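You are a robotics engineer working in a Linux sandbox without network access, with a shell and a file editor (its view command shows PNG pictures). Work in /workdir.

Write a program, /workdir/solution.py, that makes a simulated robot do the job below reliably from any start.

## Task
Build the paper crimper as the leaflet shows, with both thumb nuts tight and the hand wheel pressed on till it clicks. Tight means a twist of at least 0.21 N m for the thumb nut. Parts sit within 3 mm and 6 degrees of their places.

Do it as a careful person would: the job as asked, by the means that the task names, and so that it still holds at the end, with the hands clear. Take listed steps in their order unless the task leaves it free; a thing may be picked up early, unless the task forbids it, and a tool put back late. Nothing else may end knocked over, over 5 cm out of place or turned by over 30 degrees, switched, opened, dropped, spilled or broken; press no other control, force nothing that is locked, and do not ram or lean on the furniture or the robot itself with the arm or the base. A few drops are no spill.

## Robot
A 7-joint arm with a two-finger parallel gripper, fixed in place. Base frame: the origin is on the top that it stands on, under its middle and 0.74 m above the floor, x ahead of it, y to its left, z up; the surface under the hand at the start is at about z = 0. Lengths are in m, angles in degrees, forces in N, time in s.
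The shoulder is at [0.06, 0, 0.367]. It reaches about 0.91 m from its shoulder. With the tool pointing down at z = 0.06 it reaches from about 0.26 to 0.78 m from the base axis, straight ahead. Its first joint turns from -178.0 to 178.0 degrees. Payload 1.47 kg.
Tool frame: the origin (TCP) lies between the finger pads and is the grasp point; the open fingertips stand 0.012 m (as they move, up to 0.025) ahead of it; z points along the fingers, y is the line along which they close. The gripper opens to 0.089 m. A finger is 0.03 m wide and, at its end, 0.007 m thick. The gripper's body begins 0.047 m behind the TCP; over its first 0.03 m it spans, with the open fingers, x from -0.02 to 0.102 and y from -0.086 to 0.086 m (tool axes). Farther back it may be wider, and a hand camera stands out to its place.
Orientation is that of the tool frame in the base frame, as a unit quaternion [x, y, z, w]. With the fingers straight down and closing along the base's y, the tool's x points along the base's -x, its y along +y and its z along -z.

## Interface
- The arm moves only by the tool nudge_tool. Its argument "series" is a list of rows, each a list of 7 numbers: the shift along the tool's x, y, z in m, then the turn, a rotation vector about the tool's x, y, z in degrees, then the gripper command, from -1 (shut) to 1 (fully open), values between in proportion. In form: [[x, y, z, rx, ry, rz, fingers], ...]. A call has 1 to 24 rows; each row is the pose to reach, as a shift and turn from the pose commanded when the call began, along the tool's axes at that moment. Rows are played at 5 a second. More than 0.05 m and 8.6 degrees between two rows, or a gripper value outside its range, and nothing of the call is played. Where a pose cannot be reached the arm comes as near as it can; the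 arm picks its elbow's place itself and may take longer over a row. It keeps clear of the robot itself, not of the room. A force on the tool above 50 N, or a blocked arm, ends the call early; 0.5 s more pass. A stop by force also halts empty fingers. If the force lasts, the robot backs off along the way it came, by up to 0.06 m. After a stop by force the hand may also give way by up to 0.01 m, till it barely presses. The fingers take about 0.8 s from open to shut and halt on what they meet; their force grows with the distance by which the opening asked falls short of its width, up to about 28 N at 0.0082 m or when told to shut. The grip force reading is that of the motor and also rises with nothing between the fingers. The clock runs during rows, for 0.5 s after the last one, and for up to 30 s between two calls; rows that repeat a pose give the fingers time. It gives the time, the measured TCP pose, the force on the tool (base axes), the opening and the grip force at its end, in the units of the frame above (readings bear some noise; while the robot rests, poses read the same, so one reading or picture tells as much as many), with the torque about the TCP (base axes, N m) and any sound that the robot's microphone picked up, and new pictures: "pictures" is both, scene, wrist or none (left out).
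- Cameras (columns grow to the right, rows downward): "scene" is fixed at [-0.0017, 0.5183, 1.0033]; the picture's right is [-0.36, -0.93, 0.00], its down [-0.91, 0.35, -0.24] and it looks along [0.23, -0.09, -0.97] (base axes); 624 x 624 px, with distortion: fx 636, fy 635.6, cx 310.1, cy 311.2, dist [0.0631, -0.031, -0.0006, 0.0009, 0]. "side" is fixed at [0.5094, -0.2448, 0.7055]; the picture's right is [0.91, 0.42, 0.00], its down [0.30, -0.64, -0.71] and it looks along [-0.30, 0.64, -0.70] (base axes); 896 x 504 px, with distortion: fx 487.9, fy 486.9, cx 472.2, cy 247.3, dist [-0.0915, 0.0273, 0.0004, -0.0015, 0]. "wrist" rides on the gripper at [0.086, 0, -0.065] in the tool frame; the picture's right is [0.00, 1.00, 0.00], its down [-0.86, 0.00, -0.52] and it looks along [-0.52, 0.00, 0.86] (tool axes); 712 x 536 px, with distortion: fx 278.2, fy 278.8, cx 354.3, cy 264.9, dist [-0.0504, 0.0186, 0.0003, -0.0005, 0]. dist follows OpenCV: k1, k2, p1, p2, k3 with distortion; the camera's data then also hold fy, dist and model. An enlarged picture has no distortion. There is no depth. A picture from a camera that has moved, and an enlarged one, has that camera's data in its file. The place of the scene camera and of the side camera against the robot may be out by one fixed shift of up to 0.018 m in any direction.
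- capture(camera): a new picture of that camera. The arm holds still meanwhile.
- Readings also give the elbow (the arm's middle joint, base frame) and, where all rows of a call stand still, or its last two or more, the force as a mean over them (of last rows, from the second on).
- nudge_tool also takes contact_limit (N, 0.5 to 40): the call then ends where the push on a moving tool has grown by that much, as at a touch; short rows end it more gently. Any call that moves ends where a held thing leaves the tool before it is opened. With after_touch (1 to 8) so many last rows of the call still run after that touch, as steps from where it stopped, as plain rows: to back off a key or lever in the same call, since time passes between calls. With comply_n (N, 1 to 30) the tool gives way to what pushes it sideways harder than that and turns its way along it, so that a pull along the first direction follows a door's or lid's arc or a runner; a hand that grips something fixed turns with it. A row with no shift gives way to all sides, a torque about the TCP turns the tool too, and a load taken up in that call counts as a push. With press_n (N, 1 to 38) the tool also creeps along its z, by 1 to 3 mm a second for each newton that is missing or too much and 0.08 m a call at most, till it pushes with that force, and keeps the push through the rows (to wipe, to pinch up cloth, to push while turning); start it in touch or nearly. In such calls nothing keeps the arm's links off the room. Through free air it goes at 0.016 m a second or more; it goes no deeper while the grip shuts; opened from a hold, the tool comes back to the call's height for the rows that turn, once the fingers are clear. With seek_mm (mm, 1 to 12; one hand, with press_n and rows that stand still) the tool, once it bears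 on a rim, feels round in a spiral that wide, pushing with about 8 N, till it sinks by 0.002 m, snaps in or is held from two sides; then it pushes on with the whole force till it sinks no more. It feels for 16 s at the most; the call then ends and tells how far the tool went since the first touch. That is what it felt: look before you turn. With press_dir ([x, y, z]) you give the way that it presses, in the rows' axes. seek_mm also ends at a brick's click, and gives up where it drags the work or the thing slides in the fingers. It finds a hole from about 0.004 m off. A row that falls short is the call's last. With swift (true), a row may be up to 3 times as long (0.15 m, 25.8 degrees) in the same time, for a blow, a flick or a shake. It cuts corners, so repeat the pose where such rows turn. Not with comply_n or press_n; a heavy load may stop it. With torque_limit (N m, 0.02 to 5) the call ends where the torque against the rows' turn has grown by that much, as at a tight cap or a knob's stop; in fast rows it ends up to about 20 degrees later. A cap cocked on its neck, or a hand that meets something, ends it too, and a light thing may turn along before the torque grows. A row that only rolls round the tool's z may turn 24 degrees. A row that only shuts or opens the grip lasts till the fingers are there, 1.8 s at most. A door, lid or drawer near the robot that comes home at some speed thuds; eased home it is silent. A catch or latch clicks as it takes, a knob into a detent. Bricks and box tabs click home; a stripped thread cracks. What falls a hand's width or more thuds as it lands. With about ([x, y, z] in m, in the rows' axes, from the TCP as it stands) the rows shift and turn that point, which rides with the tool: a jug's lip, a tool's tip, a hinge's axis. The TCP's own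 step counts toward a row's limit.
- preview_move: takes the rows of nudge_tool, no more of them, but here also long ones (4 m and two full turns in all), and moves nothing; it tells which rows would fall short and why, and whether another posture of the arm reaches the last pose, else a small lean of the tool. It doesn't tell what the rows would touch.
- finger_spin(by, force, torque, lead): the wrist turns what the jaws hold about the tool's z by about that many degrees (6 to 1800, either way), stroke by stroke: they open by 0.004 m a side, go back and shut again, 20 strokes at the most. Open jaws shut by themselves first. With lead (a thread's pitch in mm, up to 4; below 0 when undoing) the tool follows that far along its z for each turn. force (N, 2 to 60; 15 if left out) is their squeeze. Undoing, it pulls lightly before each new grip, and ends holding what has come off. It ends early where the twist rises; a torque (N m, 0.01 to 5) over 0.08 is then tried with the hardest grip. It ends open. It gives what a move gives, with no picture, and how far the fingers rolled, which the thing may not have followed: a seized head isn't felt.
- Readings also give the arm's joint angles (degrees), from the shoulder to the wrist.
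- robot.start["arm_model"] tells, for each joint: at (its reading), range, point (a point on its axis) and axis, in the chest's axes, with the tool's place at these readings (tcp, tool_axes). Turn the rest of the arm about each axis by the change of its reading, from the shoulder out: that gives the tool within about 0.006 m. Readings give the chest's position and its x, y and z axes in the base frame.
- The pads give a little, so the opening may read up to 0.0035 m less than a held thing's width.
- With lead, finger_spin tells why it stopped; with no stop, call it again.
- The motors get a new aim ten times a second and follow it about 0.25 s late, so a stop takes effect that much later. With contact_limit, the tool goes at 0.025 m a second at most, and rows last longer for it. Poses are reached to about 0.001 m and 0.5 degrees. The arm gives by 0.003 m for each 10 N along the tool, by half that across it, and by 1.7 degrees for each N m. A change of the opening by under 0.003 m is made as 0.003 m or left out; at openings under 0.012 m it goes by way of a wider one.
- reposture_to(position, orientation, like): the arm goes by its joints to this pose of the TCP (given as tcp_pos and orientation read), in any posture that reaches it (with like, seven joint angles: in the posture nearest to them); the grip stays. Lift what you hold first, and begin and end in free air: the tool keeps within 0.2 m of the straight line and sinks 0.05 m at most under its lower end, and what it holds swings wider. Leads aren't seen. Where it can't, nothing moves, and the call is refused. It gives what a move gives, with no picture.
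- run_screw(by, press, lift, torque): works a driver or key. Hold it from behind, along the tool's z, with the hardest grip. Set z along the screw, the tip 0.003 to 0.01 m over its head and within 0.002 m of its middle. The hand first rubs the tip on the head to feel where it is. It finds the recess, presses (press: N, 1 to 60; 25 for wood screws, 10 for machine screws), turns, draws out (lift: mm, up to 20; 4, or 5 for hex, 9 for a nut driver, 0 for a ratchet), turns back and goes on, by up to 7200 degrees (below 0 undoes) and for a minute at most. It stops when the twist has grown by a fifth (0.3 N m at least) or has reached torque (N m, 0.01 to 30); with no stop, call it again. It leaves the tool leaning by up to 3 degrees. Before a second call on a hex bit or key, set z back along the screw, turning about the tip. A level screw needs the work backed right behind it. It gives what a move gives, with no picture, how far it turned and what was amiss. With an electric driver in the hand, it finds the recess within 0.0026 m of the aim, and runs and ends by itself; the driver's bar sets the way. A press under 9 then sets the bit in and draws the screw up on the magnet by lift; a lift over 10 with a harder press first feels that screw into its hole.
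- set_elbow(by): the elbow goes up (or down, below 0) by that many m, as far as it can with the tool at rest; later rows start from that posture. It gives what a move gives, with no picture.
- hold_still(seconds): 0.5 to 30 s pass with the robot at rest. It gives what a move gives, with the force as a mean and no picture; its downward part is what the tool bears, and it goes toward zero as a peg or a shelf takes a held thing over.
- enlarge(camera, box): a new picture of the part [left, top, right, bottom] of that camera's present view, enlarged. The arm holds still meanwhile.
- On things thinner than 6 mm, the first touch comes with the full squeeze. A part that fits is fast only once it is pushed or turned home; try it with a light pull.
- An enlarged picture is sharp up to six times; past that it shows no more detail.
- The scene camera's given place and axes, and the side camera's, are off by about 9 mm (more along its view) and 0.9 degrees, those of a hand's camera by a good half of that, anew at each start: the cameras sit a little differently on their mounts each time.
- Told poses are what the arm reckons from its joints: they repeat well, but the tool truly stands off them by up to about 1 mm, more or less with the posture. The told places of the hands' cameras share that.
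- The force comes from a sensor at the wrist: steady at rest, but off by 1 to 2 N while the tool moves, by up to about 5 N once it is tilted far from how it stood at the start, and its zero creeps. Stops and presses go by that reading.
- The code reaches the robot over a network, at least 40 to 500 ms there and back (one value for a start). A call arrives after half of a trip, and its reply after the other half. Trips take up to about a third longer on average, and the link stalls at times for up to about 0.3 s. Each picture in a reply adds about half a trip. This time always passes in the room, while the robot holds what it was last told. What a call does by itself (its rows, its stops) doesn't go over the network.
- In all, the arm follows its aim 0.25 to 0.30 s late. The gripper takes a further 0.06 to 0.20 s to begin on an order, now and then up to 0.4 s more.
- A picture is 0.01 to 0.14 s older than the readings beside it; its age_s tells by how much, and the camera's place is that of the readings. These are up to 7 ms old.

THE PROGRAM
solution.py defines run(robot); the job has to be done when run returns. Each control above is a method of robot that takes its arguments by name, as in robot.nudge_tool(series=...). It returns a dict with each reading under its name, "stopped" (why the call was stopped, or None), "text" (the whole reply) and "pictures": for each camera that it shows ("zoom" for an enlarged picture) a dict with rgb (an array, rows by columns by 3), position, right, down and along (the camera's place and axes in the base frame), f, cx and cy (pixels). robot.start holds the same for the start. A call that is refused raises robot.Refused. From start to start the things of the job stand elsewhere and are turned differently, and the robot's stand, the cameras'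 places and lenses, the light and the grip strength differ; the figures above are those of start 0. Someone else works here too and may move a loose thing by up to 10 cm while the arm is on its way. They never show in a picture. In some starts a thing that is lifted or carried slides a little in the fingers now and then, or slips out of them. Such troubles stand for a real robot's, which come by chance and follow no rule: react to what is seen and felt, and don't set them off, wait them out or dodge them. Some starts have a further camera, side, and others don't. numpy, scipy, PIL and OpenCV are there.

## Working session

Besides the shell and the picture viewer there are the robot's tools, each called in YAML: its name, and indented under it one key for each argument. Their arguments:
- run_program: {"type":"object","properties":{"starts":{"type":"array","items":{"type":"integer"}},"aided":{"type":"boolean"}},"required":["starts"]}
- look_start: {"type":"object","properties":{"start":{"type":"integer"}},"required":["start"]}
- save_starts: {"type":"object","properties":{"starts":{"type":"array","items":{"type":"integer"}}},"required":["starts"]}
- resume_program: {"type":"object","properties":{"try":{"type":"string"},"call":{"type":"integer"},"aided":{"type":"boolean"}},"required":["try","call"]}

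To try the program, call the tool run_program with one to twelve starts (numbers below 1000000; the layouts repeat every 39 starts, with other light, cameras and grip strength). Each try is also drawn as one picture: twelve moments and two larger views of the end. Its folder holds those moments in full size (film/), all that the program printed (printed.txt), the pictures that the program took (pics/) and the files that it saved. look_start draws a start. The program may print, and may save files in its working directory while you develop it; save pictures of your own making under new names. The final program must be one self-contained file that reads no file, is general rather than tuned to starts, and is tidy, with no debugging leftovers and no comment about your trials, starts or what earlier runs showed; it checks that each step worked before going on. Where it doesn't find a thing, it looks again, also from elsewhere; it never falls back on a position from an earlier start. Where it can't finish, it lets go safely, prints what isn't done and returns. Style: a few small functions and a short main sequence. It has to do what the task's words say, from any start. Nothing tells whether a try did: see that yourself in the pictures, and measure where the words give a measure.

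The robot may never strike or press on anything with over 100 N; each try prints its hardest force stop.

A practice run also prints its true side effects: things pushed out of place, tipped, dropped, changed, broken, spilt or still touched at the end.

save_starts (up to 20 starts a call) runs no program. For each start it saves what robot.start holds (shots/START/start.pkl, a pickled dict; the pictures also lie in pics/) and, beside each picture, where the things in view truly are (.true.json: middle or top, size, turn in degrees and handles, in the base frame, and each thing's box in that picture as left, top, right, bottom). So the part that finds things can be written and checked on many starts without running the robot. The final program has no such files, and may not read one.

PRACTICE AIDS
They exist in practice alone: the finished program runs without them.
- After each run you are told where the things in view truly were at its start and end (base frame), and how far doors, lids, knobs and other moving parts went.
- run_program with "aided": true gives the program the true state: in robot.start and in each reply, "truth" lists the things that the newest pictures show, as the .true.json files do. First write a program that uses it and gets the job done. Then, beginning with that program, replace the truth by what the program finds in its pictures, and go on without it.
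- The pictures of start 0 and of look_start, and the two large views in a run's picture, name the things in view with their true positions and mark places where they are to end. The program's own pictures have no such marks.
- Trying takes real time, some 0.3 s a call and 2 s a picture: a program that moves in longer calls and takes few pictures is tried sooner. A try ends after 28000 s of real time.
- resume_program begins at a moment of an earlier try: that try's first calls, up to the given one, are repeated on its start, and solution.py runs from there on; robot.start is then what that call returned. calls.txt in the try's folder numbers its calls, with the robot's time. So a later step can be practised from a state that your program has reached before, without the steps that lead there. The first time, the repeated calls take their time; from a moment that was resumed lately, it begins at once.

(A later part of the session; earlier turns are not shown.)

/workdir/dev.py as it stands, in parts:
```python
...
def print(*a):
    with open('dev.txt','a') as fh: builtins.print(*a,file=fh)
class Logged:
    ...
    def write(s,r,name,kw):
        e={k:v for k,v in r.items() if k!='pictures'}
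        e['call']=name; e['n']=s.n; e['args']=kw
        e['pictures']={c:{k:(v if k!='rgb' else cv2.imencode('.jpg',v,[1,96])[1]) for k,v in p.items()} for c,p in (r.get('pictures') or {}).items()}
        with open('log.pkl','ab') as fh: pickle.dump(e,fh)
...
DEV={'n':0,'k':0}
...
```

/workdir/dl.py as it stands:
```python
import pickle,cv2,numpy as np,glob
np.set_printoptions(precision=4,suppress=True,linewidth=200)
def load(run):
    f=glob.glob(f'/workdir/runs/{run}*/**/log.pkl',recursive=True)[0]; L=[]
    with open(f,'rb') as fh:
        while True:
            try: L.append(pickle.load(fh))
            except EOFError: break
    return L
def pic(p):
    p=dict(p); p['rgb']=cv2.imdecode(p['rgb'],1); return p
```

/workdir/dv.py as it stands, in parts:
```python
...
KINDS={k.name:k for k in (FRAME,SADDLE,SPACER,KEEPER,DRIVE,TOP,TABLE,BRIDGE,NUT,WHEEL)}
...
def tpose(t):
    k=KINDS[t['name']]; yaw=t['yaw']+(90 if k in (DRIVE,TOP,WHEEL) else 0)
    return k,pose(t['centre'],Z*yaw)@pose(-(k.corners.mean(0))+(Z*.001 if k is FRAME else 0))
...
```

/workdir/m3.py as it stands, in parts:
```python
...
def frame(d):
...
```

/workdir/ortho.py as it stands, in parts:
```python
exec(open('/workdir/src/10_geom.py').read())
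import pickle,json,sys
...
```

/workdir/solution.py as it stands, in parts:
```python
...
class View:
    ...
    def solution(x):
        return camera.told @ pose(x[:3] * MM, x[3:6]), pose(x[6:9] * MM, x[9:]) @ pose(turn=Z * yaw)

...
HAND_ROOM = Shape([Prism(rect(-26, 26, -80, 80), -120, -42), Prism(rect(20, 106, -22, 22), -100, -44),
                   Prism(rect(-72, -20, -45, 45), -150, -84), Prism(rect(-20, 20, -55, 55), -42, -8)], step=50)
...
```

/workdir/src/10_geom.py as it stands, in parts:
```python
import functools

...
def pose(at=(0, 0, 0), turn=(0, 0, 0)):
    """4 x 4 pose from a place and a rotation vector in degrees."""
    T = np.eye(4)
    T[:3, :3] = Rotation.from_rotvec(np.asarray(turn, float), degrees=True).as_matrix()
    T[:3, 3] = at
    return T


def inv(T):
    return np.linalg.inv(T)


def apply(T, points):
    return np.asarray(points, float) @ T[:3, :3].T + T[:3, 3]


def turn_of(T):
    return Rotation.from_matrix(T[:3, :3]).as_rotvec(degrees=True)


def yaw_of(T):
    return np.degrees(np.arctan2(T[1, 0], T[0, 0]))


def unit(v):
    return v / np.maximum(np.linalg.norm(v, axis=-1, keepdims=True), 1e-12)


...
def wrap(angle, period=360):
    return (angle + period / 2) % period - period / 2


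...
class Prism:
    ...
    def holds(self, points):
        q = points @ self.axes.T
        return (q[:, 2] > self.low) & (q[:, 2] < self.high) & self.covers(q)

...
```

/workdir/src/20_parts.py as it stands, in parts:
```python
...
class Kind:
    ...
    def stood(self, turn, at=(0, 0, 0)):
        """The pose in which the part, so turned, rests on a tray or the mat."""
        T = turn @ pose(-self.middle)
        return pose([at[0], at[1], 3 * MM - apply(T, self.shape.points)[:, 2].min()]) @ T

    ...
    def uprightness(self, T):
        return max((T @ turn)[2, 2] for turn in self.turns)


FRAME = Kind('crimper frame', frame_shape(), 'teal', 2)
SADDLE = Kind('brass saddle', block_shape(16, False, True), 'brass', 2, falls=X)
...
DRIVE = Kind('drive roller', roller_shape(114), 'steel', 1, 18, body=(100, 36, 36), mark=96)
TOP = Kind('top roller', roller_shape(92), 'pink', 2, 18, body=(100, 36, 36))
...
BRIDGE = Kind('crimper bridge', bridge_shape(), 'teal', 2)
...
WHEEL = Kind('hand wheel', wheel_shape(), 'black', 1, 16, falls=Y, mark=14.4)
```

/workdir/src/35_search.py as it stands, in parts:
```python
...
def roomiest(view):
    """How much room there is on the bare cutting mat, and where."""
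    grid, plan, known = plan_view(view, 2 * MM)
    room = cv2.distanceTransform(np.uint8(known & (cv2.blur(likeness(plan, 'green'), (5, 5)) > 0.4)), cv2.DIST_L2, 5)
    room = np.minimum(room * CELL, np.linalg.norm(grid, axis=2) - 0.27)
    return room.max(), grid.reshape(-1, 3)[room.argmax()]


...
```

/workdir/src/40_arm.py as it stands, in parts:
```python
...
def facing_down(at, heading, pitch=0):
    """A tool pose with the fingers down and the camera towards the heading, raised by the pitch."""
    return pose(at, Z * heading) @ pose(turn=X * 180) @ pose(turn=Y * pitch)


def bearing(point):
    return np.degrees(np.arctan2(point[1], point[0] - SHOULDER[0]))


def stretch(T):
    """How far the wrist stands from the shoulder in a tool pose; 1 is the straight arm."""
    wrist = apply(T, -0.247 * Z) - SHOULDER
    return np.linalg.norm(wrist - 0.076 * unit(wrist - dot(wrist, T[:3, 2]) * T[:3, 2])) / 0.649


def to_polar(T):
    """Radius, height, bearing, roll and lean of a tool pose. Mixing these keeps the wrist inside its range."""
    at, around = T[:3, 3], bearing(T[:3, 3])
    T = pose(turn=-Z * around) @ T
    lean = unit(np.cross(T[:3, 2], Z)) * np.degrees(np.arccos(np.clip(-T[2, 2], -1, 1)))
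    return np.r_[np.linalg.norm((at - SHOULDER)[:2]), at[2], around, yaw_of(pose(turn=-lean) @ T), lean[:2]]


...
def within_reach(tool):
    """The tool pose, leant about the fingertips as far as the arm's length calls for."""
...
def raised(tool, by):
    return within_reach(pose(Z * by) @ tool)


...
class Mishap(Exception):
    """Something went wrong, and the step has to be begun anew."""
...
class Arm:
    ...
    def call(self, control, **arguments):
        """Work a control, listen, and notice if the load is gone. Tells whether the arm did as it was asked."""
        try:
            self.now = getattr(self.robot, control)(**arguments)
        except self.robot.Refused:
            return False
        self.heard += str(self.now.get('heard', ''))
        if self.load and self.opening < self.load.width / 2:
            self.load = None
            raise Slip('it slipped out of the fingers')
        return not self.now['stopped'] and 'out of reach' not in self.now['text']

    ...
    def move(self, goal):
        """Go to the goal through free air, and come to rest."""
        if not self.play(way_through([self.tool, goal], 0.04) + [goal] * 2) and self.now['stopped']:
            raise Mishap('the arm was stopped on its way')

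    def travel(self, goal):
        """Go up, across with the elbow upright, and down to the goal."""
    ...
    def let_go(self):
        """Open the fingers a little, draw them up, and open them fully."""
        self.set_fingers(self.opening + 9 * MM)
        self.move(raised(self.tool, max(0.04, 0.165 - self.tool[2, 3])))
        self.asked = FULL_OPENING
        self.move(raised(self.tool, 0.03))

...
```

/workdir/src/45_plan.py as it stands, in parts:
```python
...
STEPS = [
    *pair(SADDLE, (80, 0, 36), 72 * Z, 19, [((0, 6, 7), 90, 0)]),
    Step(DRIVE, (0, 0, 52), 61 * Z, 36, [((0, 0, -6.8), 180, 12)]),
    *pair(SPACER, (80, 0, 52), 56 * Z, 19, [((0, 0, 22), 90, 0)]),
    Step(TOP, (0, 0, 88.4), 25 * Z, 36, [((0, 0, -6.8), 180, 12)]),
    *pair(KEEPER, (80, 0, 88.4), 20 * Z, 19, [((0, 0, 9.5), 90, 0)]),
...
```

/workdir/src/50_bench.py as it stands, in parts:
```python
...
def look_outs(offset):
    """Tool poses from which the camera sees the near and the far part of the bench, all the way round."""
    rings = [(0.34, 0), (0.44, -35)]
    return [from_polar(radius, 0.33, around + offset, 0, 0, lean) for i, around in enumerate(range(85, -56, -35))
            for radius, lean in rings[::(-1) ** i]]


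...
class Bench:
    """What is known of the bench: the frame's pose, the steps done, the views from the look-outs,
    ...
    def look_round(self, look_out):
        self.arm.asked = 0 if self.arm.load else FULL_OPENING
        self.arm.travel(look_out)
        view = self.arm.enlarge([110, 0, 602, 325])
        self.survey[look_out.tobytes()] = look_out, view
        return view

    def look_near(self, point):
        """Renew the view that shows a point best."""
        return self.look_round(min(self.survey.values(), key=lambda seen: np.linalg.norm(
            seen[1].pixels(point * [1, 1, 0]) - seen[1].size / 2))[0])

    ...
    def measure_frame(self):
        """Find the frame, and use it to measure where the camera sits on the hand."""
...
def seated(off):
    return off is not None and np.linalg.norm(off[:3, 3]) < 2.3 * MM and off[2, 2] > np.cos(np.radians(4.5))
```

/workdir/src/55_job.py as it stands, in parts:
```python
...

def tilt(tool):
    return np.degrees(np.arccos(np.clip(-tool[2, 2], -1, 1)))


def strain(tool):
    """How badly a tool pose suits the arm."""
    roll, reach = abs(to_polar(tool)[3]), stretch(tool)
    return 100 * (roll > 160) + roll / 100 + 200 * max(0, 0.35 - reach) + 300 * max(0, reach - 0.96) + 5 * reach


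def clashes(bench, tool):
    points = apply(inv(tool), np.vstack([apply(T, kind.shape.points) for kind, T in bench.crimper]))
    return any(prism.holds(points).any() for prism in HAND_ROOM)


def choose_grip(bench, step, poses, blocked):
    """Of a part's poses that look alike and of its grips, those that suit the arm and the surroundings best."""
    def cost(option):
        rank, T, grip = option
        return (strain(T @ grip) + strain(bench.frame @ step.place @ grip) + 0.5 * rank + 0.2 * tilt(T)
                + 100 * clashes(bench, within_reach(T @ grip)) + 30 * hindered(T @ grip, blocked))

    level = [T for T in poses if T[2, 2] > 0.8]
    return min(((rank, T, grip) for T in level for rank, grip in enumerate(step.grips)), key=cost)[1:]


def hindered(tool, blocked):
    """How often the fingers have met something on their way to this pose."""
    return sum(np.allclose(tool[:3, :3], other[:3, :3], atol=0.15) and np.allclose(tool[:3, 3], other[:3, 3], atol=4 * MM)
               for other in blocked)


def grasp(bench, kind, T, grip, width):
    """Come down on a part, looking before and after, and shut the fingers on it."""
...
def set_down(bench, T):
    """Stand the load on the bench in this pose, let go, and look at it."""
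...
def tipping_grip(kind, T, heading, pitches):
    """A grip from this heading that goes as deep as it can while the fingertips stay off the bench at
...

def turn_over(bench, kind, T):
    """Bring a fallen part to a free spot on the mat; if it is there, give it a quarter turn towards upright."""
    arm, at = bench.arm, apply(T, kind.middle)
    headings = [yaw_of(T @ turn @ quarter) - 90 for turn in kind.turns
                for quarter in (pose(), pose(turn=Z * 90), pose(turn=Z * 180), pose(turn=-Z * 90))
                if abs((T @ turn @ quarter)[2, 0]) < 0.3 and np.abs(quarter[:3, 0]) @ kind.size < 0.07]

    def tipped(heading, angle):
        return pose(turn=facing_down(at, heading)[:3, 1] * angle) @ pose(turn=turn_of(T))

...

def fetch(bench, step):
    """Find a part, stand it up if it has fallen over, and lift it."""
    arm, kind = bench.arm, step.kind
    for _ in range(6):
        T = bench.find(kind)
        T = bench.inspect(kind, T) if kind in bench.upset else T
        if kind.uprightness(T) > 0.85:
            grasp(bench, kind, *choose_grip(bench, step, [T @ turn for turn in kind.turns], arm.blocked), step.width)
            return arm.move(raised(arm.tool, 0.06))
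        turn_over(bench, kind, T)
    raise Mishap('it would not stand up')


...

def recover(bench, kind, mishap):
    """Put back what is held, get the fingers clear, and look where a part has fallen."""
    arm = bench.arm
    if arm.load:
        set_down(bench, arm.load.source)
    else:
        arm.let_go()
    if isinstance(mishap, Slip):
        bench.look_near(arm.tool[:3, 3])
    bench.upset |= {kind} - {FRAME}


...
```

View /workdir/start0/pics/000_scene.png

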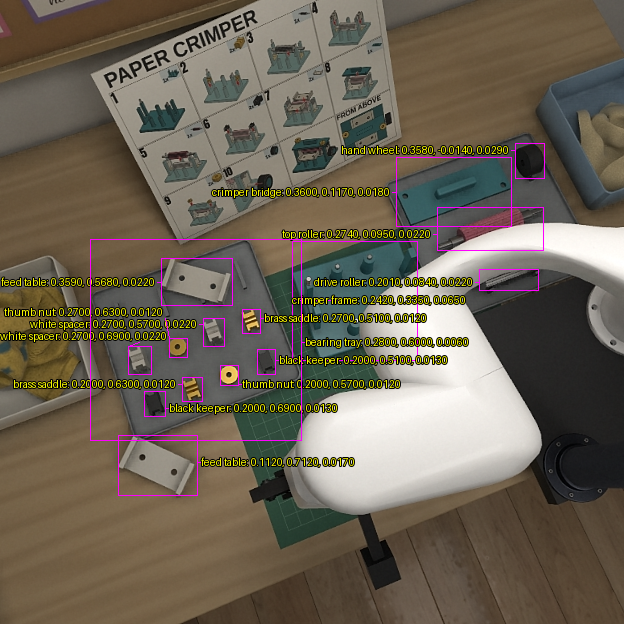

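```bash
cd /workdir; python - <<'EOF'
import re
p='src/55_job.py'; s=open(p).read()
a=s.index('def turn_over'); b=s.index('def fetch')
s=s[:a]+'''def tipped(T, heading, angle):
    """A part's turn after the hand, holding it from this heading, has pitched by the angle."""
    return pose(turn=facing_down(0 * Z, heading)[:3, 1] * angle) @ pose(turn=turn_of(T))


def righting_headings(kind, T):
    """The headings from which a quarter turn of the hand brings a fallen part nearer to upright."""
    spans = [(T @ turn)[:3, axis] for turn in kind.turns for axis in (0, 1) if kind.size[axis] < 0.07]
    headings = [np.degrees(np.arctan2(y, x)) + side for x, y, z in spans if abs(z) < 0.3 for side in (90, -90)]
    return [h for h in headings if kind.uprightness(tipped(T, h, 90)) > kind.uprightness(T) + 0.5]


def turn_over(bench, kind, T):
    """Bring a fallen part to a free spot on the mat; if it is there, give it a quarter turn towards upright."""
    def cost(option):
        tool = T @ tipping_grip(kind, T, sum(option), pitches)[0]
        return strain(tool) + 100 * clashes(bench, tool) + 30 * hindered(tool, arm.blocked)

    arm, pitches, options = bench.arm, (-20, 60), [(heading, 0) for heading in righting_headings(kind, T)]
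    if not options:
        raise Mishap('it lies so that it cannot be stood up')
    if bench.spot is None or np.linalg.norm((T[:3, 3] - bench.spot)[:2]) > 0.05 or min(map(cost, options)) > 100:
        look_out, _ = max(bench.survey.values(), key=lambda seen: roomiest(seen[1])[0])
        bench.spot = roomiest(bench.look_round(look_out))[1]
        pitches, options = (0, 0), options + [(heading, 180) for heading, _ in options]
    heading, flip = min(options, key=cost)
    grasp(bench, kind, T, *tipping_grip(kind, T, heading + flip, pitches))
    arm.move(raised(arm.tool, 0.06))
    inwards = bearing(bench.spot) + 125 * np.sign(wrap(bearing(bench.frame[:3, 3]) - bearing(bench.spot)))
    set_down(bench, kind.stood(pose(turn=Z * (inwards - heading)) @ tipped(T, heading, np.ptp(pitches)), bench.spot))


'''+s[b:]
a=s.index('def recover')
s=s[:a]+'''def free_hand(bench):
    """Put back what is held, and get the fingers clear."""
    if bench.arm.load:
        set_down(bench, bench.arm.load.source)
    else:
        bench.arm.let_go()


def persist(bench, kind, action):
    """Try an action; after a mishap free the hand, look where the part may have fallen, and try again."""
    trouble = None
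    for _ in range(6):
        try:
            if trouble:
                bench.upset |= {kind} - {FRAME}
                free_hand(bench)
            if isinstance(trouble, Slip):
                bench.look_near(bench.arm.tool[:3, 3])
            return action(again=trouble is not None)
        except Mishap as mishap:
            trouble = mishap
            print('MISHAP', mishap)
    raise Mishap(f'with the {kind.name}, {trouble}')


def run(robot):
    bench = Bench(Arm(robot))
    try:
        persist(bench, FRAME, lambda again: bench.measure_frame())
        for step in STEPS:
            DEV['state'](bench, step)
            persist(bench, step.kind, functools.partial(do, bench, step))
            bench.done.append(step)
    except Mishap as mishap:
        DEV['say'](f'Stopped: {mishap}. Not fitted: {", ".join(step.kind.name for step in STEPS[len(bench.done):])}.')
        with contextlib.suppress(Mishap):
            free_hand(bench)
    with contextlib.suppress(Mishap):
        bench.arm.travel(look_outs(0)[0])
'''
open(p,'w').write(s)
p='src/10_geom.py'; s=open(p).read()
s=s.replace('import functools','import contextlib\nimport functools',1); open(p,'w').write(s)
p='src/40_arm.py'; s=open(p).read()
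s=s.replace('''        except self.robot.Refused:
            return False
''','''        except self.robot.Refused:
            self.now = dict(self.now, stopped='refused')
            return False
''')
open(p,'w').write(s)
EOF
cat > names.py <<'EOF'
import ast,sys,builtins,symtable
src=open(sys.argv[1]).read()
top=symtable.symtable(src,'x','exec')
g={s.get_name() for s in top.get_symbols() if s.is_assigned() or s.is_imported() or s.is_namespace()}
used=set()
def walk(t):
    for s in t.get_symbols():
        if s.is_global() and s.is_referenced(): used.add(s.get_name())
        if t.get_type()=='function' and s.is_local() and not s.is_referenced() and not s.is_parameter() and s.get_name() not in('_',) and not any(s.get_name() in [x.get_name() for x in c.get_symbols()] for c in t.get_children()): print('unused local',t.get_name(),s.get_name())
    for c in t.get_children(): walk(c)
walk(top)
used|={s.get_name() for s in top.get_symbols() if s.is_referenced()}
print('undefined',used-g-set(dir(builtins))); print('unused',g-used)
tree=ast.parse(src); attrs={n.attr for n in ast.walk(tree) if isinstance(n,ast.Attribute) and isinstance(n.ctx,ast.Load)}
print('unused methods',[f.name for c in tree.body if isinstance(c,ast.ClassDef) for f in c.body if isinstance(f,ast.FunctionDef) and f.name not in attrs and f.name!='__init__'])
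print('unused attrs',{n.attr for n in ast.walk(tree) if isinstance(n,ast.Attribute) and isinstance(n.ctx,ast.Store)}-attrs)
print('long',[i+1 for i,l in enumerate(src.split('\n')) if len(l)>120])
EOF
cat src/*.py > /tmp/all.py; python names.py /tmp/all.py; ls shots | wc -l; ls shots/0 shots/0/pics; head -c 700 shots/0/pics/000_scene.true.json
```

```text
unused local genexpr d
unused local hand_shape inner
unused local hand_shape outer
unused local hand_shape low
unused local hand_shape high
unused local misses mount
unused local misses frame
unused local candidates layers
unused local play fingers
unused local look_outs rings
undefined {'DEV'}
unused {'run'}
unused methods []
unused attrs set()
long [477, 540, 784, 926, 991, 1101]
40
shots/0:
pics
start.pkl

shots/0/pics:
000_scene.json
000_scene.png
000_scene.true.json
000_side.json
000_side.png
000_side.true.json
000_wrist.json
000_wrist.png
000_wrist.true.json
{"time_s": 0.0, "things": [{"name": "crimper frame", "centre": [0.242, 0.335, 0.065], "size": [0.184, 0.15, 0.129], "yaw": -94.0, "tilt": 0, "foot_top_z": [0.0, 0.129], "box": [292, 241, 417, 360]}, {"name": "brass saddle", "centre": [0.2, 0.63, 0.012], "size": [0.019, 0.032, 0.016], "yaw": -90.0, "tilt": 0, "foot_top_z": [0.004, 0.02], "box": [182, 377, 202, 401]}, {"name": "brass saddle", "centre": [0.27, 0.51, 0.012], "size": [0.019, 0.032, 0.016], "yaw": -90.0, "tilt": 0, "foot_top_z": [0.004, 0.02], "box": [242, 309, 260, 333]}, {"name": "white spacer", "centre": [0.27, 0.69, 0.022], "size": [0.019, 0.032, 0.036], "yaw": -90.0, "tilt": 0, "foot_top_z": [0.004, 0.041], "box": [128, 346, 
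```

```bash
cd /workdir; cat > t_grip.py <<'EOF'
from dv import *
from collections import Counter
class B(Bench):
    def __init__(s): s.done=[]; s.frame=None
def layout(n):
    th={}
    for f in glob.glob(f'shots/{n}/pics/*.true.json'):
        for t in json.load(open(f))['things']:
            if t['name'] in KINDS: th[(t['name'],*t['centre'])]=t
    return [tpose(t) for t in th.values()]
if __name__=='__main__':
  for n in range(39):
    parts=layout(n); b=B()
    fr=[T for k,T in parts if k is FRAME][0]
    b.frame=min((fr@t for t in FRAME.turns), key=lambda T: np.cross(T[:3,3],T[:3,0])[2])
    out=[]
    for step in STEPS:
        for k,T in parts:
            if k is step.kind:
                T2,g=choose_grip(b,step,[T@t for t in k.turns],[])
                a=within_reach(T2@g); p=b.frame@step.place@g
                flag=''
                if abs(to_polar(a)[3])>160 or abs(to_polar(p)[3])>160: flag+='R'
                if min(stretch(a),stretch(p))<0.34: flag+='N'
                if stretch(T2@g)>0.985: flag+='F'
                if clashes(b,a): flag+='C'
                if clashes(b,p): flag+='P'
                if flag or k in (WHEEL,DRIVE,TOP) : out.append(f'{k.name.split()[0][:2]}{k.name.split()[1][0]}:{flag}[{stretch(a):.2f},t{tilt(a):.0f},r{to_polar(a)[3]:.0f}|{stretch(p):.2f},t{tilt(p):.0f},r{to_polar(p)[3]:.0f}]')
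        b.done.append(step)
    print(n,' '.join(dict.fromkeys(out)))
EOF
python t_grip.py | cut -c1-260
```

```text
0 brs:P[0.89,t0,r-77|0.37,t0,r-58] brs:P[0.75,t0,r-67|0.37,t0,r-58] brs:P[0.89,t0,r-77|0.59,t0,r110] brs:P[0.75,t0,r-67|0.59,t0,r110] drr:N[0.27,t23,r57|0.41,t12,r25] whs:FP[0.98,t3,r-73|0.36,t0,r-59] whs:P[0.83,t0,r-70|0.36,t0,r-59] whs:FP[0.98,t3,r-73|0.59,t
1 brs:P[0.89,t0,r-77|0.39,t0,r-60] brs:CP[0.75,t0,r-67|0.39,t0,r-60] brs:P[0.89,t0,r-77|0.60,t0,r109] brs:CP[0.75,t0,r-67|0.60,t0,r109] drr:N[0.26,t23,r56|0.42,t12,r24] whs:FP[0.98,t3,r-73|0.38,t0,r-61] whs:P[0.83,t0,r-70|0.38,t0,r-61] whs:FP[0.98,t3,r-73|0.60
2 brs:P[0.89,t0,r-77|0.38,t0,r-58] brs:P[0.74,t0,r-67|0.38,t0,r-58] brs:P[0.89,t0,r-77|0.59,t0,r110] brs:P[0.74,t0,r-67|0.59,t0,r110] drr:N[0.27,t23,r57|0.41,t12,r25] whs:FP[0.98,t2,r-73|0.36,t0,r-59] whs:P[0.82,t0,r-70|0.36,t0,r-59] whs:FP[0.98,t2,r-73|0.59,t
3 brs:NP[0.81,t0,r-76|0.33,t0,r-45] brs:NP[0.68,t0,r-65|0.33,t0,r-45] brs:P[0.81,t0,r-76|0.52,t0,r118] brs:P[0.68,t0,r-65|0.52,t0,r118] drr:N[0.26,t23,r74|0.36,t12,r35] whs:NP[0.93,t0,r-72|0.32,t0,r-46] whs:NP[0.75,t0,r-68|0.32,t0,r-46] whs:P[0.93,t0,r-72|0.52
4 brs:P[0.89,t0,r-77|0.38,t0,r-54] brs:P[0.75,t0,r-67|0.38,t0,r-54] brs:P[0.89,t0,r-77|0.59,t0,r113] brs:P[0.75,t0,r-67|0.59,t0,r113] drr:N[0.27,t23,r57|0.42,t12,r29] whs:FP[0.98,t3,r-73|0.37,t0,r-55] whs:P[0.83,t0,r-70|0.37,t0,r-55] whs:FP[0.98,t3,r-73|0.59,t
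5 brs:NP[0.74,t0,r-75|0.26,t0,r-49] brs:NCP[0.61,t0,r-62|0.26,t0,r-49] brs:P[0.74,t0,r-75|0.46,t0,r113] brs:CP[0.61,t0,r-62|0.46,t0,r113] drr:N[0.28,t23,r89|0.29,t12,r31] whs:NP[0.85,t0,r-70|0.25,t0,r-50] whs:NP[0.68,t0,r-66|0.25,t0,r-50] whs:P[0.85,t0,r-70|0.
6 brs:NP[0.75,t0,r-74|0.28,t0,r-40] brs:NP[0.63,t0,r-61|0.28,t0,r-40] brs:P[0.75,t0,r-74|0.45,t0,r119] brs:P[0.63,t0,r-61|0.45,t0,r119] drr:N[0.28,t23,r93|0.30,t12,r38] whs:NP[0.87,t0,r-70|0.26,t0,r-41] whs:NP[0.70,t0,r-65|0.26,t0,r-41] whs:P[0.87,t0,r-70|0.45
7 brs:P[0.88,t0,r-76|0.38,t0,r-52] brs:P[0.74,t0,r-66|0.38,t0,r-52] brs:P[0.88,t0,r-76|0.58,t0,r114] brs:P[0.74,t0,r-66|0.58,t0,r114] drr:N[0.27,t23,r57|0.41,t12,r30] whs:FP[0.98,t1,r-73|0.37,t0,r-53] whs:P[0.82,t0,r-69|0.37,t0,r-53] whs:FP[0.98,t1,r-73|0.58,t
8 brs:P[0.83,t0,r-74|0.34,t0,r-42] brs:P[0.70,t0,r-63|0.34,t0,r-42] brs:P[0.83,t0,r-74|0.52,t0,r120] brs:P[0.70,t0,r-63|0.52,t0,r120] drr:N[0.29,t23,r71|0.37,t12,r38] whs:NP[0.95,t0,r-71|0.33,t0,r-42] whs:NP[0.78,t0,r-67|0.33,t0,r-42] whs:P[0.95,t0,r-71|0.52,t
9 brs:P[0.89,t0,r-77|0.39,t0,r-63] brs:CP[0.75,t0,r-67|0.39,t0,r-63] brs:P[0.89,t0,r-77|0.60,t0,r107] brs:CP[0.75,t0,r-67|0.60,t0,r107] drr:N[0.26,t23,r54|0.42,t12,r21] whs:FP[0.98,t3,r-73|0.37,t0,r-64] whs:P[0.83,t0,r-70|0.37,t0,r-64] whs:FP[0.98,t3,r-73|0.60
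10 brs:P[0.89,t0,r-77|0.40,t0,r-46] brs:CP[0.75,t0,r-67|0.40,t0,r-46] brs:P[0.89,t0,r-77|0.59,t0,r119] brs:CP[0.75,t0,r-67|0.59,t0,r119] drr:N[0.27,t23,r57|0.43,t12,r35] whs:FP[0.98,t3,r-73|0.39,t0,r-47] whs:P[0.83,t0,r-70|0.39,t0,r-47] whs:FP[0.98,t3,r-73|0.5
11 brs:NP[0.81,t0,r-76|0.31,t0,r-55] brs:NP[0.68,t0,r-65|0.31,t0,r-55] brs:P[0.81,t0,r-76|0.52,t0,r110] brs:P[0.68,t0,r-65|0.52,t0,r110] drr:N[0.27,t23,r73|0.34,t12,r27] whs:NP[0.93,t0,r-72|0.30,t0,r-56] whs:NP[0.75,t0,r-68|0.30,t0,r-56] whs:P[0.93,t0,r-72|0.5
12 brs:P[0.89,t0,r-77|0.38,t0,r-53] brs:P[0.75,t0,r-67|0.38,t0,r-53] brs:P[0.89,t0,r-77|0.58,t0,r113] brs:P[0.75,t0,r-67|0.58,t0,r113] drr:N[0.27,t23,r57|0.41,t12,r29] whs:FP[0.98,t3,r-73|0.37,t0,r-54] whs:P[0.83,t0,r-70|0.37,t0,r-54] whs:FP[0.98,t3,r-73|0.58,
13 brs:P[0.88,t0,r-76|0.39,t0,r-54] brs:CP[0.74,t0,r-65|0.39,t0,r-54] brs:P[0.88,t0,r-76|0.60,t0,r113] brs:CP[0.74,t0,r-65|0.60,t0,r113] drr:N[0.27,t23,r57|0.43,t12,r29] whs:FP[0.98,t2,r-72|0.38,t0,r-55] whs:P[0.82,t0,r-68|0.38,t0,r-55] whs:FP[0.98,t2,r-72|0.6
14 brs:NP[0.74,t0,r-75|0.30,t0,r-38] brs:NP[0.61,t0,r-62|0.30,t0,r-38] brs:P[0.74,t0,r-75|0.47,t0,r122] brs:P[0.61,t0,r-62|0.47,t0,r122] drr:N[0.28,t23,r92|0.32,t12,r41] whs:NP[0.85,t0,r-70|0.28,t0,r-38] whs:NP[0.68,t0,r-66|0.28,t0,r-38] whs:P[0.85,t0,r-70|0.4
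15 brs:P[0.89,t0,r-77|0.40,t0,r-47] brs:P[0.75,t0,r-67|0.40,t0,r-47] brs:P[0.89,t0,r-77|0.58,t0,r118] brs:P[0.75,t0,r-67|0.58,t0,r118] drr:N[0.27,t23,r57|0.42,t12,r35] whs:FP[0.98,t3,r-73|0.38,t0,r-47] whs:P[0.83,t0,r-70|0.38,t0,r-47] whs:FP[0.98,t3,r-73|0.58,
16 brs:NP[0.74,t0,r-75|0.31,t0,r-30] brs:NP[0.61,t0,r-62|0.31,t0,r-30] brs:P[0.74,t0,r-75|0.46,t0,r127] brs:P[0.61,t0,r-62|0.46,t0,r127] drr:N[0.28,t23,r92|0.33,t12,r48] whs:NP[0.85,t0,r-70|0.30,t0,r-30] whs:NP[0.68,t0,r-66|0.30,t0,r-30] whs:P[0.85,t0,r-70|0.4
17 brs:NP[0.81,t0,r-76|0.33,t0,r-48] brs:NCP[0.68,t0,r-65|0.33,t0,r-48] brs:P[0.81,t0,r-76|0.52,t0,r116] brs:CP[0.68,t0,r-65|0.52,t0,r116] drr:N[0.27,t23,r70|0.36,t12,r33] whs:NP[0.93,t0,r-72|0.32,t0,r-49] whs:NP[0.75,t0,r-68|0.32,t0,r-49] whs:P[0.93,t0,r-72|0
18 brs:NP[0.74,t0,r-76|0.30,t0,r-33] brs:NCP[0.61,t0,r-64|0.30,t0,r-33] brs:P[0.74,t0,r-76|0.46,t0,r124] brs:CP[0.61,t0,r-64|0.46,t0,r124] drr:N[0.28,t23,r92|0.32,t12,r44] whs:NP[0.85,t0,r-72|0.29,t0,r-34] whs:NP[0.68,t0,r-68|0.29,t0,r-34] whs:P[0.85,t0,r-72|0
19 brs:P[0.89,t0,r-77|0.40,t0,r-53] brs:CP[0.75,t0,r-67|0.40,t0,r-53] brs:P[0.89,t0,r-77|0.60,t0,r114] brs:CP[0.75,t0,r-67|0.60,t0,r114] drr:N[0.27,t23,r47|0.43,t12,r29] whs:FP[0.98,t3,r-73|0.39,t0,r-54] whs:P[0.83,t0,r-70|0.39,t0,r-54] whs:FP[0.98,t3,r-73|0.6
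20 brs:NP[0.74,t0,r-75|0.31,t0,r-35] brs:NCP[0.61,t0,r-62|0.31,t0,r-35] brs:P[0.74,t0,r-75|0.48,t0,r124] brs:CP[0.61,t0,r-62|0.48,t0,r124] drr:N[0.27,t23,r87|0.33,t12,r43] whs:NP[0.85,t0,r-70|0.30,t0,r-36] whs:NP[0.68,t0,r-66|0.30,t0,r-36] whs:P[0.85,t0,r-70|0
21 brs:P[0.81,t0,r-76|0.35,t0,r-40] brs:CP[0.68,t0,r-65|0.35,t0,r-40] brs:P[0.81,t0,r-76|0.53,t0,r121] brs:CP[0.68,t0,r-65|0.53,t0,r121] drr:N[0.27,t23,r73|0.38,t12,r40] whs:NP[0.93,t0,r-72|0.34,t0,r-41] whs:NP[0.75,t0,r-68|0.34,t0,r-41] whs:P[0.93,t0,r-72|0.5
22 brs:P[0.89,t0,r-77|0.39,t0,r-59] brs:CP[0.75,t0,r-67|0.39,t0,r-59] brs:P[0.89,t0,r-77|0.60,t0,r109] brs:CP[0.75,t0,r-67|0.60,t0,r109] drr:N[0.26,t23,r49|0.42,t12,r24] whs:FP[0.98,t3,r-73|0.37,t0,r-60] whs:P[0.83,t0,r-70|0.37,t0,r-60] whs:FP[0.98,t3,r-73|0.6
23 brs:P[0.89,t0,r-77|0.39,t0,r-58] brs:CP[0.75,t0,r-67|0.39,t0,r-58] brs:P[0.89,t0,r-77|0.60,t0,r110] brs:CP[0.75,t0,r-67|0.60,t0,r110] drr:N[0.28,t23,r54|0.43,t12,r26] whs:FP[0.98,t3,r-73|0.38,t0,r-59] whs:P[0.83,t0,r-70|0.38,t0,r-59] whs:FP[0.98,t3,r-73|0.6
24 brs:P[0.89,t0,r-77|0.40,t0,r-55] brs:CP[0.75,t0,r-67|0.40,t0,r-55] brs:P[0.89,t0,r-77|0.61,t0,r113] brs:CP[0.75,t0,r-67|0.61,t0,r113] drr:N[0.28,t23,r57|0.43,t12,r28] whs:FP[0.98,t3,r-73|0.39,t0,r-55] whs:P[0.83,t0,r-70|0.39,t0,r-55] whs:FP[0.98,t3,r-73|0.6
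25 brs:P[0.81,t0,r-76|0.36,t0,r-42] brs:CP[0.68,t0,r-65|0.36,t0,r-42] brs:P[0.81,t0,r-76|0.53,t0,r120] brs:CP[0.68,t0,r-65|0.53,t0,r120] drr:N[0.26,t23,r76|0.38,t12,r38] whs:P[0.93,t0,r-72|0.34,t0,r-43] whs:P[0.75,t0,r-68|0.34,t0,r-43] whs:P[0.93,t0,r-72|0.53,
26 brs:P[0.89,t0,r-77|0.39,t0,r-54] brs:CP[0.75,t0,r-67|0.39,t0,r-54] brs:P[0.89,t0,r-77|0.60,t0,r113] brs:CP[0.75,t0,r-67|0.60,t0,r113] drr:N[0.27,t23,r57|0.43,t12,r29] whs:FP[0.98,t3,r-73|0.38,t0,r-55] whs:P[0.83,t0,r-70|0.38,t0,r-55] whs:FP[0.98,t3,r-73|0.6
27 brs:P[0.90,t0,r-79|0.37,t0,r-56] brs:P[0.75,t0,r-69|0.37,t0,r-56] brs:P[0.90,t0,r-79|0.58,t0,r111] brs:P[0.75,t0,r-69|0.58,t0,r111] drr:N[0.27,t23,r57|0.40,t12,r27] whs:FP[0.98,t3,r-75|0.36,t0,r-57] whs:P[0.83,t0,r-72|0.36,t0,r-57] whs:FP[0.98,t3,r-75|0.58,
28 brs:NP[0.74,t0,r-75|0.32,t0,r-31] brs:NCP[0.61,t0,r-62|0.32,t0,r-31] brs:P[0.74,t0,r-75|0.47,t0,r126] brs:CP[0.61,t0,r-62|0.47,t0,r126] drr:N[0.29,t23,r91|0.33,t12,r46] whs:NP[0.85,t0,r-70|0.30,t0,r-32] whs:NP[0.68,t0,r-66|0.30,t0,r-32] whs:P[0.85,t0,r-70|0
29 brs:P[0.89,t0,r-77|0.40,t0,r-48] brs:CP[0.75,t0,r-67|0.40,t0,r-48] brs:P[0.89,t0,r-77|0.59,t0,r117] brs:CP[0.75,t0,r-67|0.59,t0,r117] drr:N[0.27,t23,r57|0.43,t12,r34] whs:FP[0.98,t3,r-73|0.39,t0,r-49] whs:P[0.83,t0,r-70|0.39,t0,r-49] whs:FP[0.98,t3,r-73|0.5
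30 brs:P[0.89,t0,r-77|0.38,t0,r-53] brs:P[0.75,t0,r-67|0.38,t0,r-53] brs:P[0.89,t0,r-77|0.59,t0,r113] brs:P[0.75,t0,r-67|0.59,t0,r113] drr:N[0.28,t23,r59|0.41,t12,r29] whs:FP[0.98,t3,r-73|0.37,t0,r-54] whs:P[0.83,t0,r-69|0.37,t0,r-54] whs:FP[0.98,t3,r-73|0.59,
31 brs:P[0.83,t0,r-74|0.34,t0,r-54] brs:CP[0.70,t0,r-63|0.34,t0,r-54] brs:P[0.83,t0,r-74|0.55,t0,r112] brs:CP[0.70,t0,r-63|0.55,t0,r112] drr:N[0.29,t23,r72|0.38,t12,r28] whs:NP[0.95,t0,r-71|0.33,t0,r-55] whs:NP[0.78,t0,r-67|0.33,t0,r-55] whs:P[0.95,t0,r-71|0.5
32 brs:NP[0.75,t0,r-75|0.28,t0,r-41] brs:NP[0.62,t0,r-63|0.28,t0,r-41] brs:P[0.75,t0,r-75|0.46,t0,r118] brs:P[0.62,t0,r-63|0.46,t0,r118] drr:N[0.28,t23,r88|0.30,t12,r37] whs:NP[0.87,t0,r-71|0.26,t0,r-42] whs:NP[0.70,t0,r-66|0.26,t0,r-42] whs:P[0.87,t0,r-71|0.4
33 brs:NP[0.74,t0,r-75|0.28,t0,r-37] brs:NCP[0.61,t0,r-62|0.28,t0,r-37] brs:P[0.74,t0,r-75|0.45,t0,r121] brs:CP[0.61,t0,r-62|0.45,t0,r121] drr:N[0.28,t23,r92|0.30,t12,r41] whs:NP[0.85,t0,r-70|0.26,t0,r-38] whs:NP[0.68,t0,r-66|0.26,t0,r-38] whs:P[0.85,t0,r-70|0
34 brs:P[0.90,t0,r-77|0.40,t0,r-48] brs:P[0.75,t0,r-67|0.40,t0,r-48] brs:P[0.90,t0,r-77|0.59,t0,r117] brs:P[0.75,t0,r-67|0.59,t0,r117] drr:N[0.27,t23,r57|0.42,t12,r34] whs:FP[0.98,t4,r-73|0.38,t0,r-49] whs:P[0.83,t0,r-69|0.38,t0,r-49] whs:FP[0.98,t4,r-73|0.59,
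35 brs:NP[0.81,t0,r-76|0.33,t0,r-51] brs:NCP[0.68,t0,r-65|0.33,t0,r-51] brs:P[0.81,t0,r-76|0.53,t0,r114] brs:CP[0.68,t0,r-65|0.53,t0,r114] drr:N[0.26,t23,r75|0.36,t12,r30] whs:NP[0.93,t0,r-72|0.31,t0,r-52] whs:NP[0.75,t0,r-68|0.31,t0,r-52] whs:P[0.93,t0,r-72|0
36 brs:NP[0.81,t0,r-76|0.33,t0,r-51] brs:NP[0.68,t0,r-65|0.33,t0,r-51] brs:P[0.81,t0,r-76|0.53,t0,r114] brs:P[0.68,t0,r-65|0.53,t0,r114] drr:N[0.27,t23,r73|0.36,t12,r31] whs:NP[0.93,t0,r-72|0.32,t0,r-52] whs:NP[0.75,t0,r-68|0.32,t0,r-52] whs:P[0.93,t0,r-72|0.5
37 brs:NP[0.81,t0,r-78|0.33,t0,r-45] brs:NP[0.67,t0,r-67|0.33,t0,r-45] brs:P[0.81,t0,r-78|0.51,t0,r118] brs:P[0.67,t0,r-67|0.51,t0,r118] drr:N[0.27,t23,r73|0.35,t12,r35] whs:NP[0.92,t0,r-73|0.31,t0,r-46] whs:NP[0.75,t0,r-70|0.31,t0,r-46] whs:P[0.92,t0,r-73|0.5
38 brs:P[0.89,t0,r-77|0.37,t0,r-66] brs:P[0.75,t0,r-67|0.37,t0,r-66] brs:P[0.89,t0,r-77|0.60,t0,r105] brs:P[0.75,t0,r-67|0.60,t0,r105] drr:N[0.27,t23,r57|0.41,t12,r19] whs:FP[0.98,t3,r-73|0.36,t0,r-67] whs:P[0.83,t0,r-70|0.36,t0,r-67] whs:FP[0.98,t3,r-73|0.59,
```

```bash
cd /workdir; cat > /tmp/t.py <<'EOF'
import sys; sys.path.insert(0,'/workdir')
from t_grip import *
for n in (1,5):
    parts=layout(n); b=B()
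    fr=[T for k,T in parts if k is FRAME][0]
    b.frame=min((fr@t for t in FRAME.turns), key=lambda T: np.cross(T[:3,3],T[:3,0])[2])
    print(b.frame[:3,3],yaw_of(b.frame))
    for k,T in parts:
        if k is SADDLE:
            for t in k.turns:
                tool=T@t@STEPS[0].grips[0]
                pts=apply(inv(tool),apply(b.frame,FRAME.shape.points))
                print(tool[:3,3],round(to_polar(tool)[3]),[int(p.holds(pts).sum()) for p in HAND_ROOM],clashes(b,tool))
EOF
python /tmp/t.py
```

```text
[0.234  0.351  0.0005] -92.99999999999999
[0.206  0.63   0.0357] -77 [0, 0, 0, 0] False
[0.194  0.63   0.0357] 102 [0, 0, 0, 0] False
[0.276  0.51   0.0357] -67 [536, 0, 0, 0] True
[0.264  0.51   0.0357] 112 [536, 0, 0, 0] True
[0.229  0.249  0.0005] -94.0
[0.206  0.53   0.0357] -75 [0, 0, 0, 0] False
[0.194  0.53   0.0357] 104 [0, 0, 0, 0] False
[0.276  0.41   0.0357] -62 [298, 0, 0, 0] True
[0.264  0.41   0.0357] 116 [312, 0, 0, 0] True
```

```bash
cd /workdir; python - <<'EOF'
p='src/55_job.py'; s=open(p).read()
s=s.replace('''def tilt(tool):
    return np.degrees(np.arccos(np.clip(-tool[2, 2], -1, 1)))


''','')
s=s.replace("    level = [T for T in poses if T[2, 2] > 0.8]","    level = [T for T in poses if tilt_of(T) < 37]").replace('0.2 * tilt(T)','0.2 * tilt_of(T)')
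open(p,'w').write(s)
p='src/10_geom.py'; s=open(p).read()
s=s.replace('''def unit(v):''','''def tilt_of(T):
    return np.degrees(np.arccos(np.clip(T[2, 2], -1, 1)))


def unit(v):''')
open(p,'w').write(s)
p='src/40_arm.py'; s=open(p).read()
s=s.replace("np.degrees(np.arccos(np.clip(-T[2, 2], -1, 1)))","(180 - tilt_of(T))"); open(p,'w').write(s)
p='src/50_bench.py'; s=open(p).read()
s=s.replace("off[2, 2] > np.cos(np.radians(4.5))","tilt_of(off) < 4.5"); open(p,'w').write(s)
EOF
cat > /tmp/t.py <<'EOF'
import sys; sys.path.insert(0,'/workdir')
from t_grip import *
for n in (0,3,5,6,8,16,31,33):
    parts=layout(n); b=B()
    fr=[T for k,T in parts if k is FRAME][0]
    b.frame=min((fr@t for t in FRAME.turns), key=lambda T: np.cross(T[:3,3],T[:3,0])[2])
    out=[]
    for step in STEPS:
        for k,T in parts:
            if k is step.kind and k in (WHEEL,DRIVE,TOP,BRIDGE):
                T2,g=choose_grip(b,step,[T@t for t in k.turns],[])
                a=within_reach(T2@g); p=b.frame@step.place@g
                out.append(f'{k.name[:2]}{"C"*clashes(b,a)}{"P"*clashes(b,p)}[{stretch(a):.2f},t{180-tilt_of(a):.0f},r{to_polar(a)[3]:.0f}|{stretch(p):.2f},t{180-tilt_of(p):.0f},r{to_polar(p)[3]:.0f}]')
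        b.done.append(step)
    print(n,' '.join(out))
EOF
python /tmp/t.py
```

```text
0 dr[0.27,t23,r57|0.41,t12,r25] to[0.38,t23,r66|0.40,t12,r25] cr[0.40,t0,r69|0.47,t0,r25] ha[0.52,t23,r-86|0.41,t23,r-145]
3 dr[0.26,t23,r74|0.36,t12,r35] to[0.37,t23,r79|0.35,t12,r35] cr[0.37,t0,r78|0.41,t0,r35] ha[0.53,t23,r-76|0.40,t23,r-129]
5 dr[0.28,t23,r89|0.29,t12,r31] to[0.39,t23,r88|0.28,t12,r31] cr[0.38,t0,r85|0.35,t0,r30] ha[0.55,t23,r-70|0.33,t23,r-133]
6 dr[0.28,t23,r93|0.30,t12,r38] to[0.38,t23,r-87|0.29,t12,r38] cr[0.37,t0,r87|0.35,t0,r37] ha[0.56,t23,r-68|0.36,t23,r-123]
8 dr[0.29,t23,r71|0.37,t12,r38] to[0.39,t23,r76|0.36,t12,r38] cr[0.40,t0,r77|0.42,t0,r38] ha[0.55,t23,r-79|0.42,t23,r-126]
16 dr[0.28,t23,r92|0.33,t12,r48] to[0.38,t23,r-88|0.32,t12,r48] cr[0.37,t0,r87|0.37,t0,r47] ha[0.55,t23,r-69|0.42,t23,r-113]
31 dr[0.29,t23,r72|0.38,t12,r28] to[0.40,t23,r77|0.36,t12,r28] cr[0.41,t0,r77|0.44,t0,r28] ha[0.56,t23,r-79|0.39,t23,r-140]
33 dr[0.28,t23,r92|0.30,t12,r41] to[0.38,t23,r-88|0.29,t12,r41] cr[0.37,t0,r87|0.35,t0,r40] ha[0.55,t23,r-69|0.37,t23,r-120]
```

```bash
cd /workdir; cat src/*.py dev.py > solution.py; python -c "import solution; print(len(solution.STEPS))"
```

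```text
14
```

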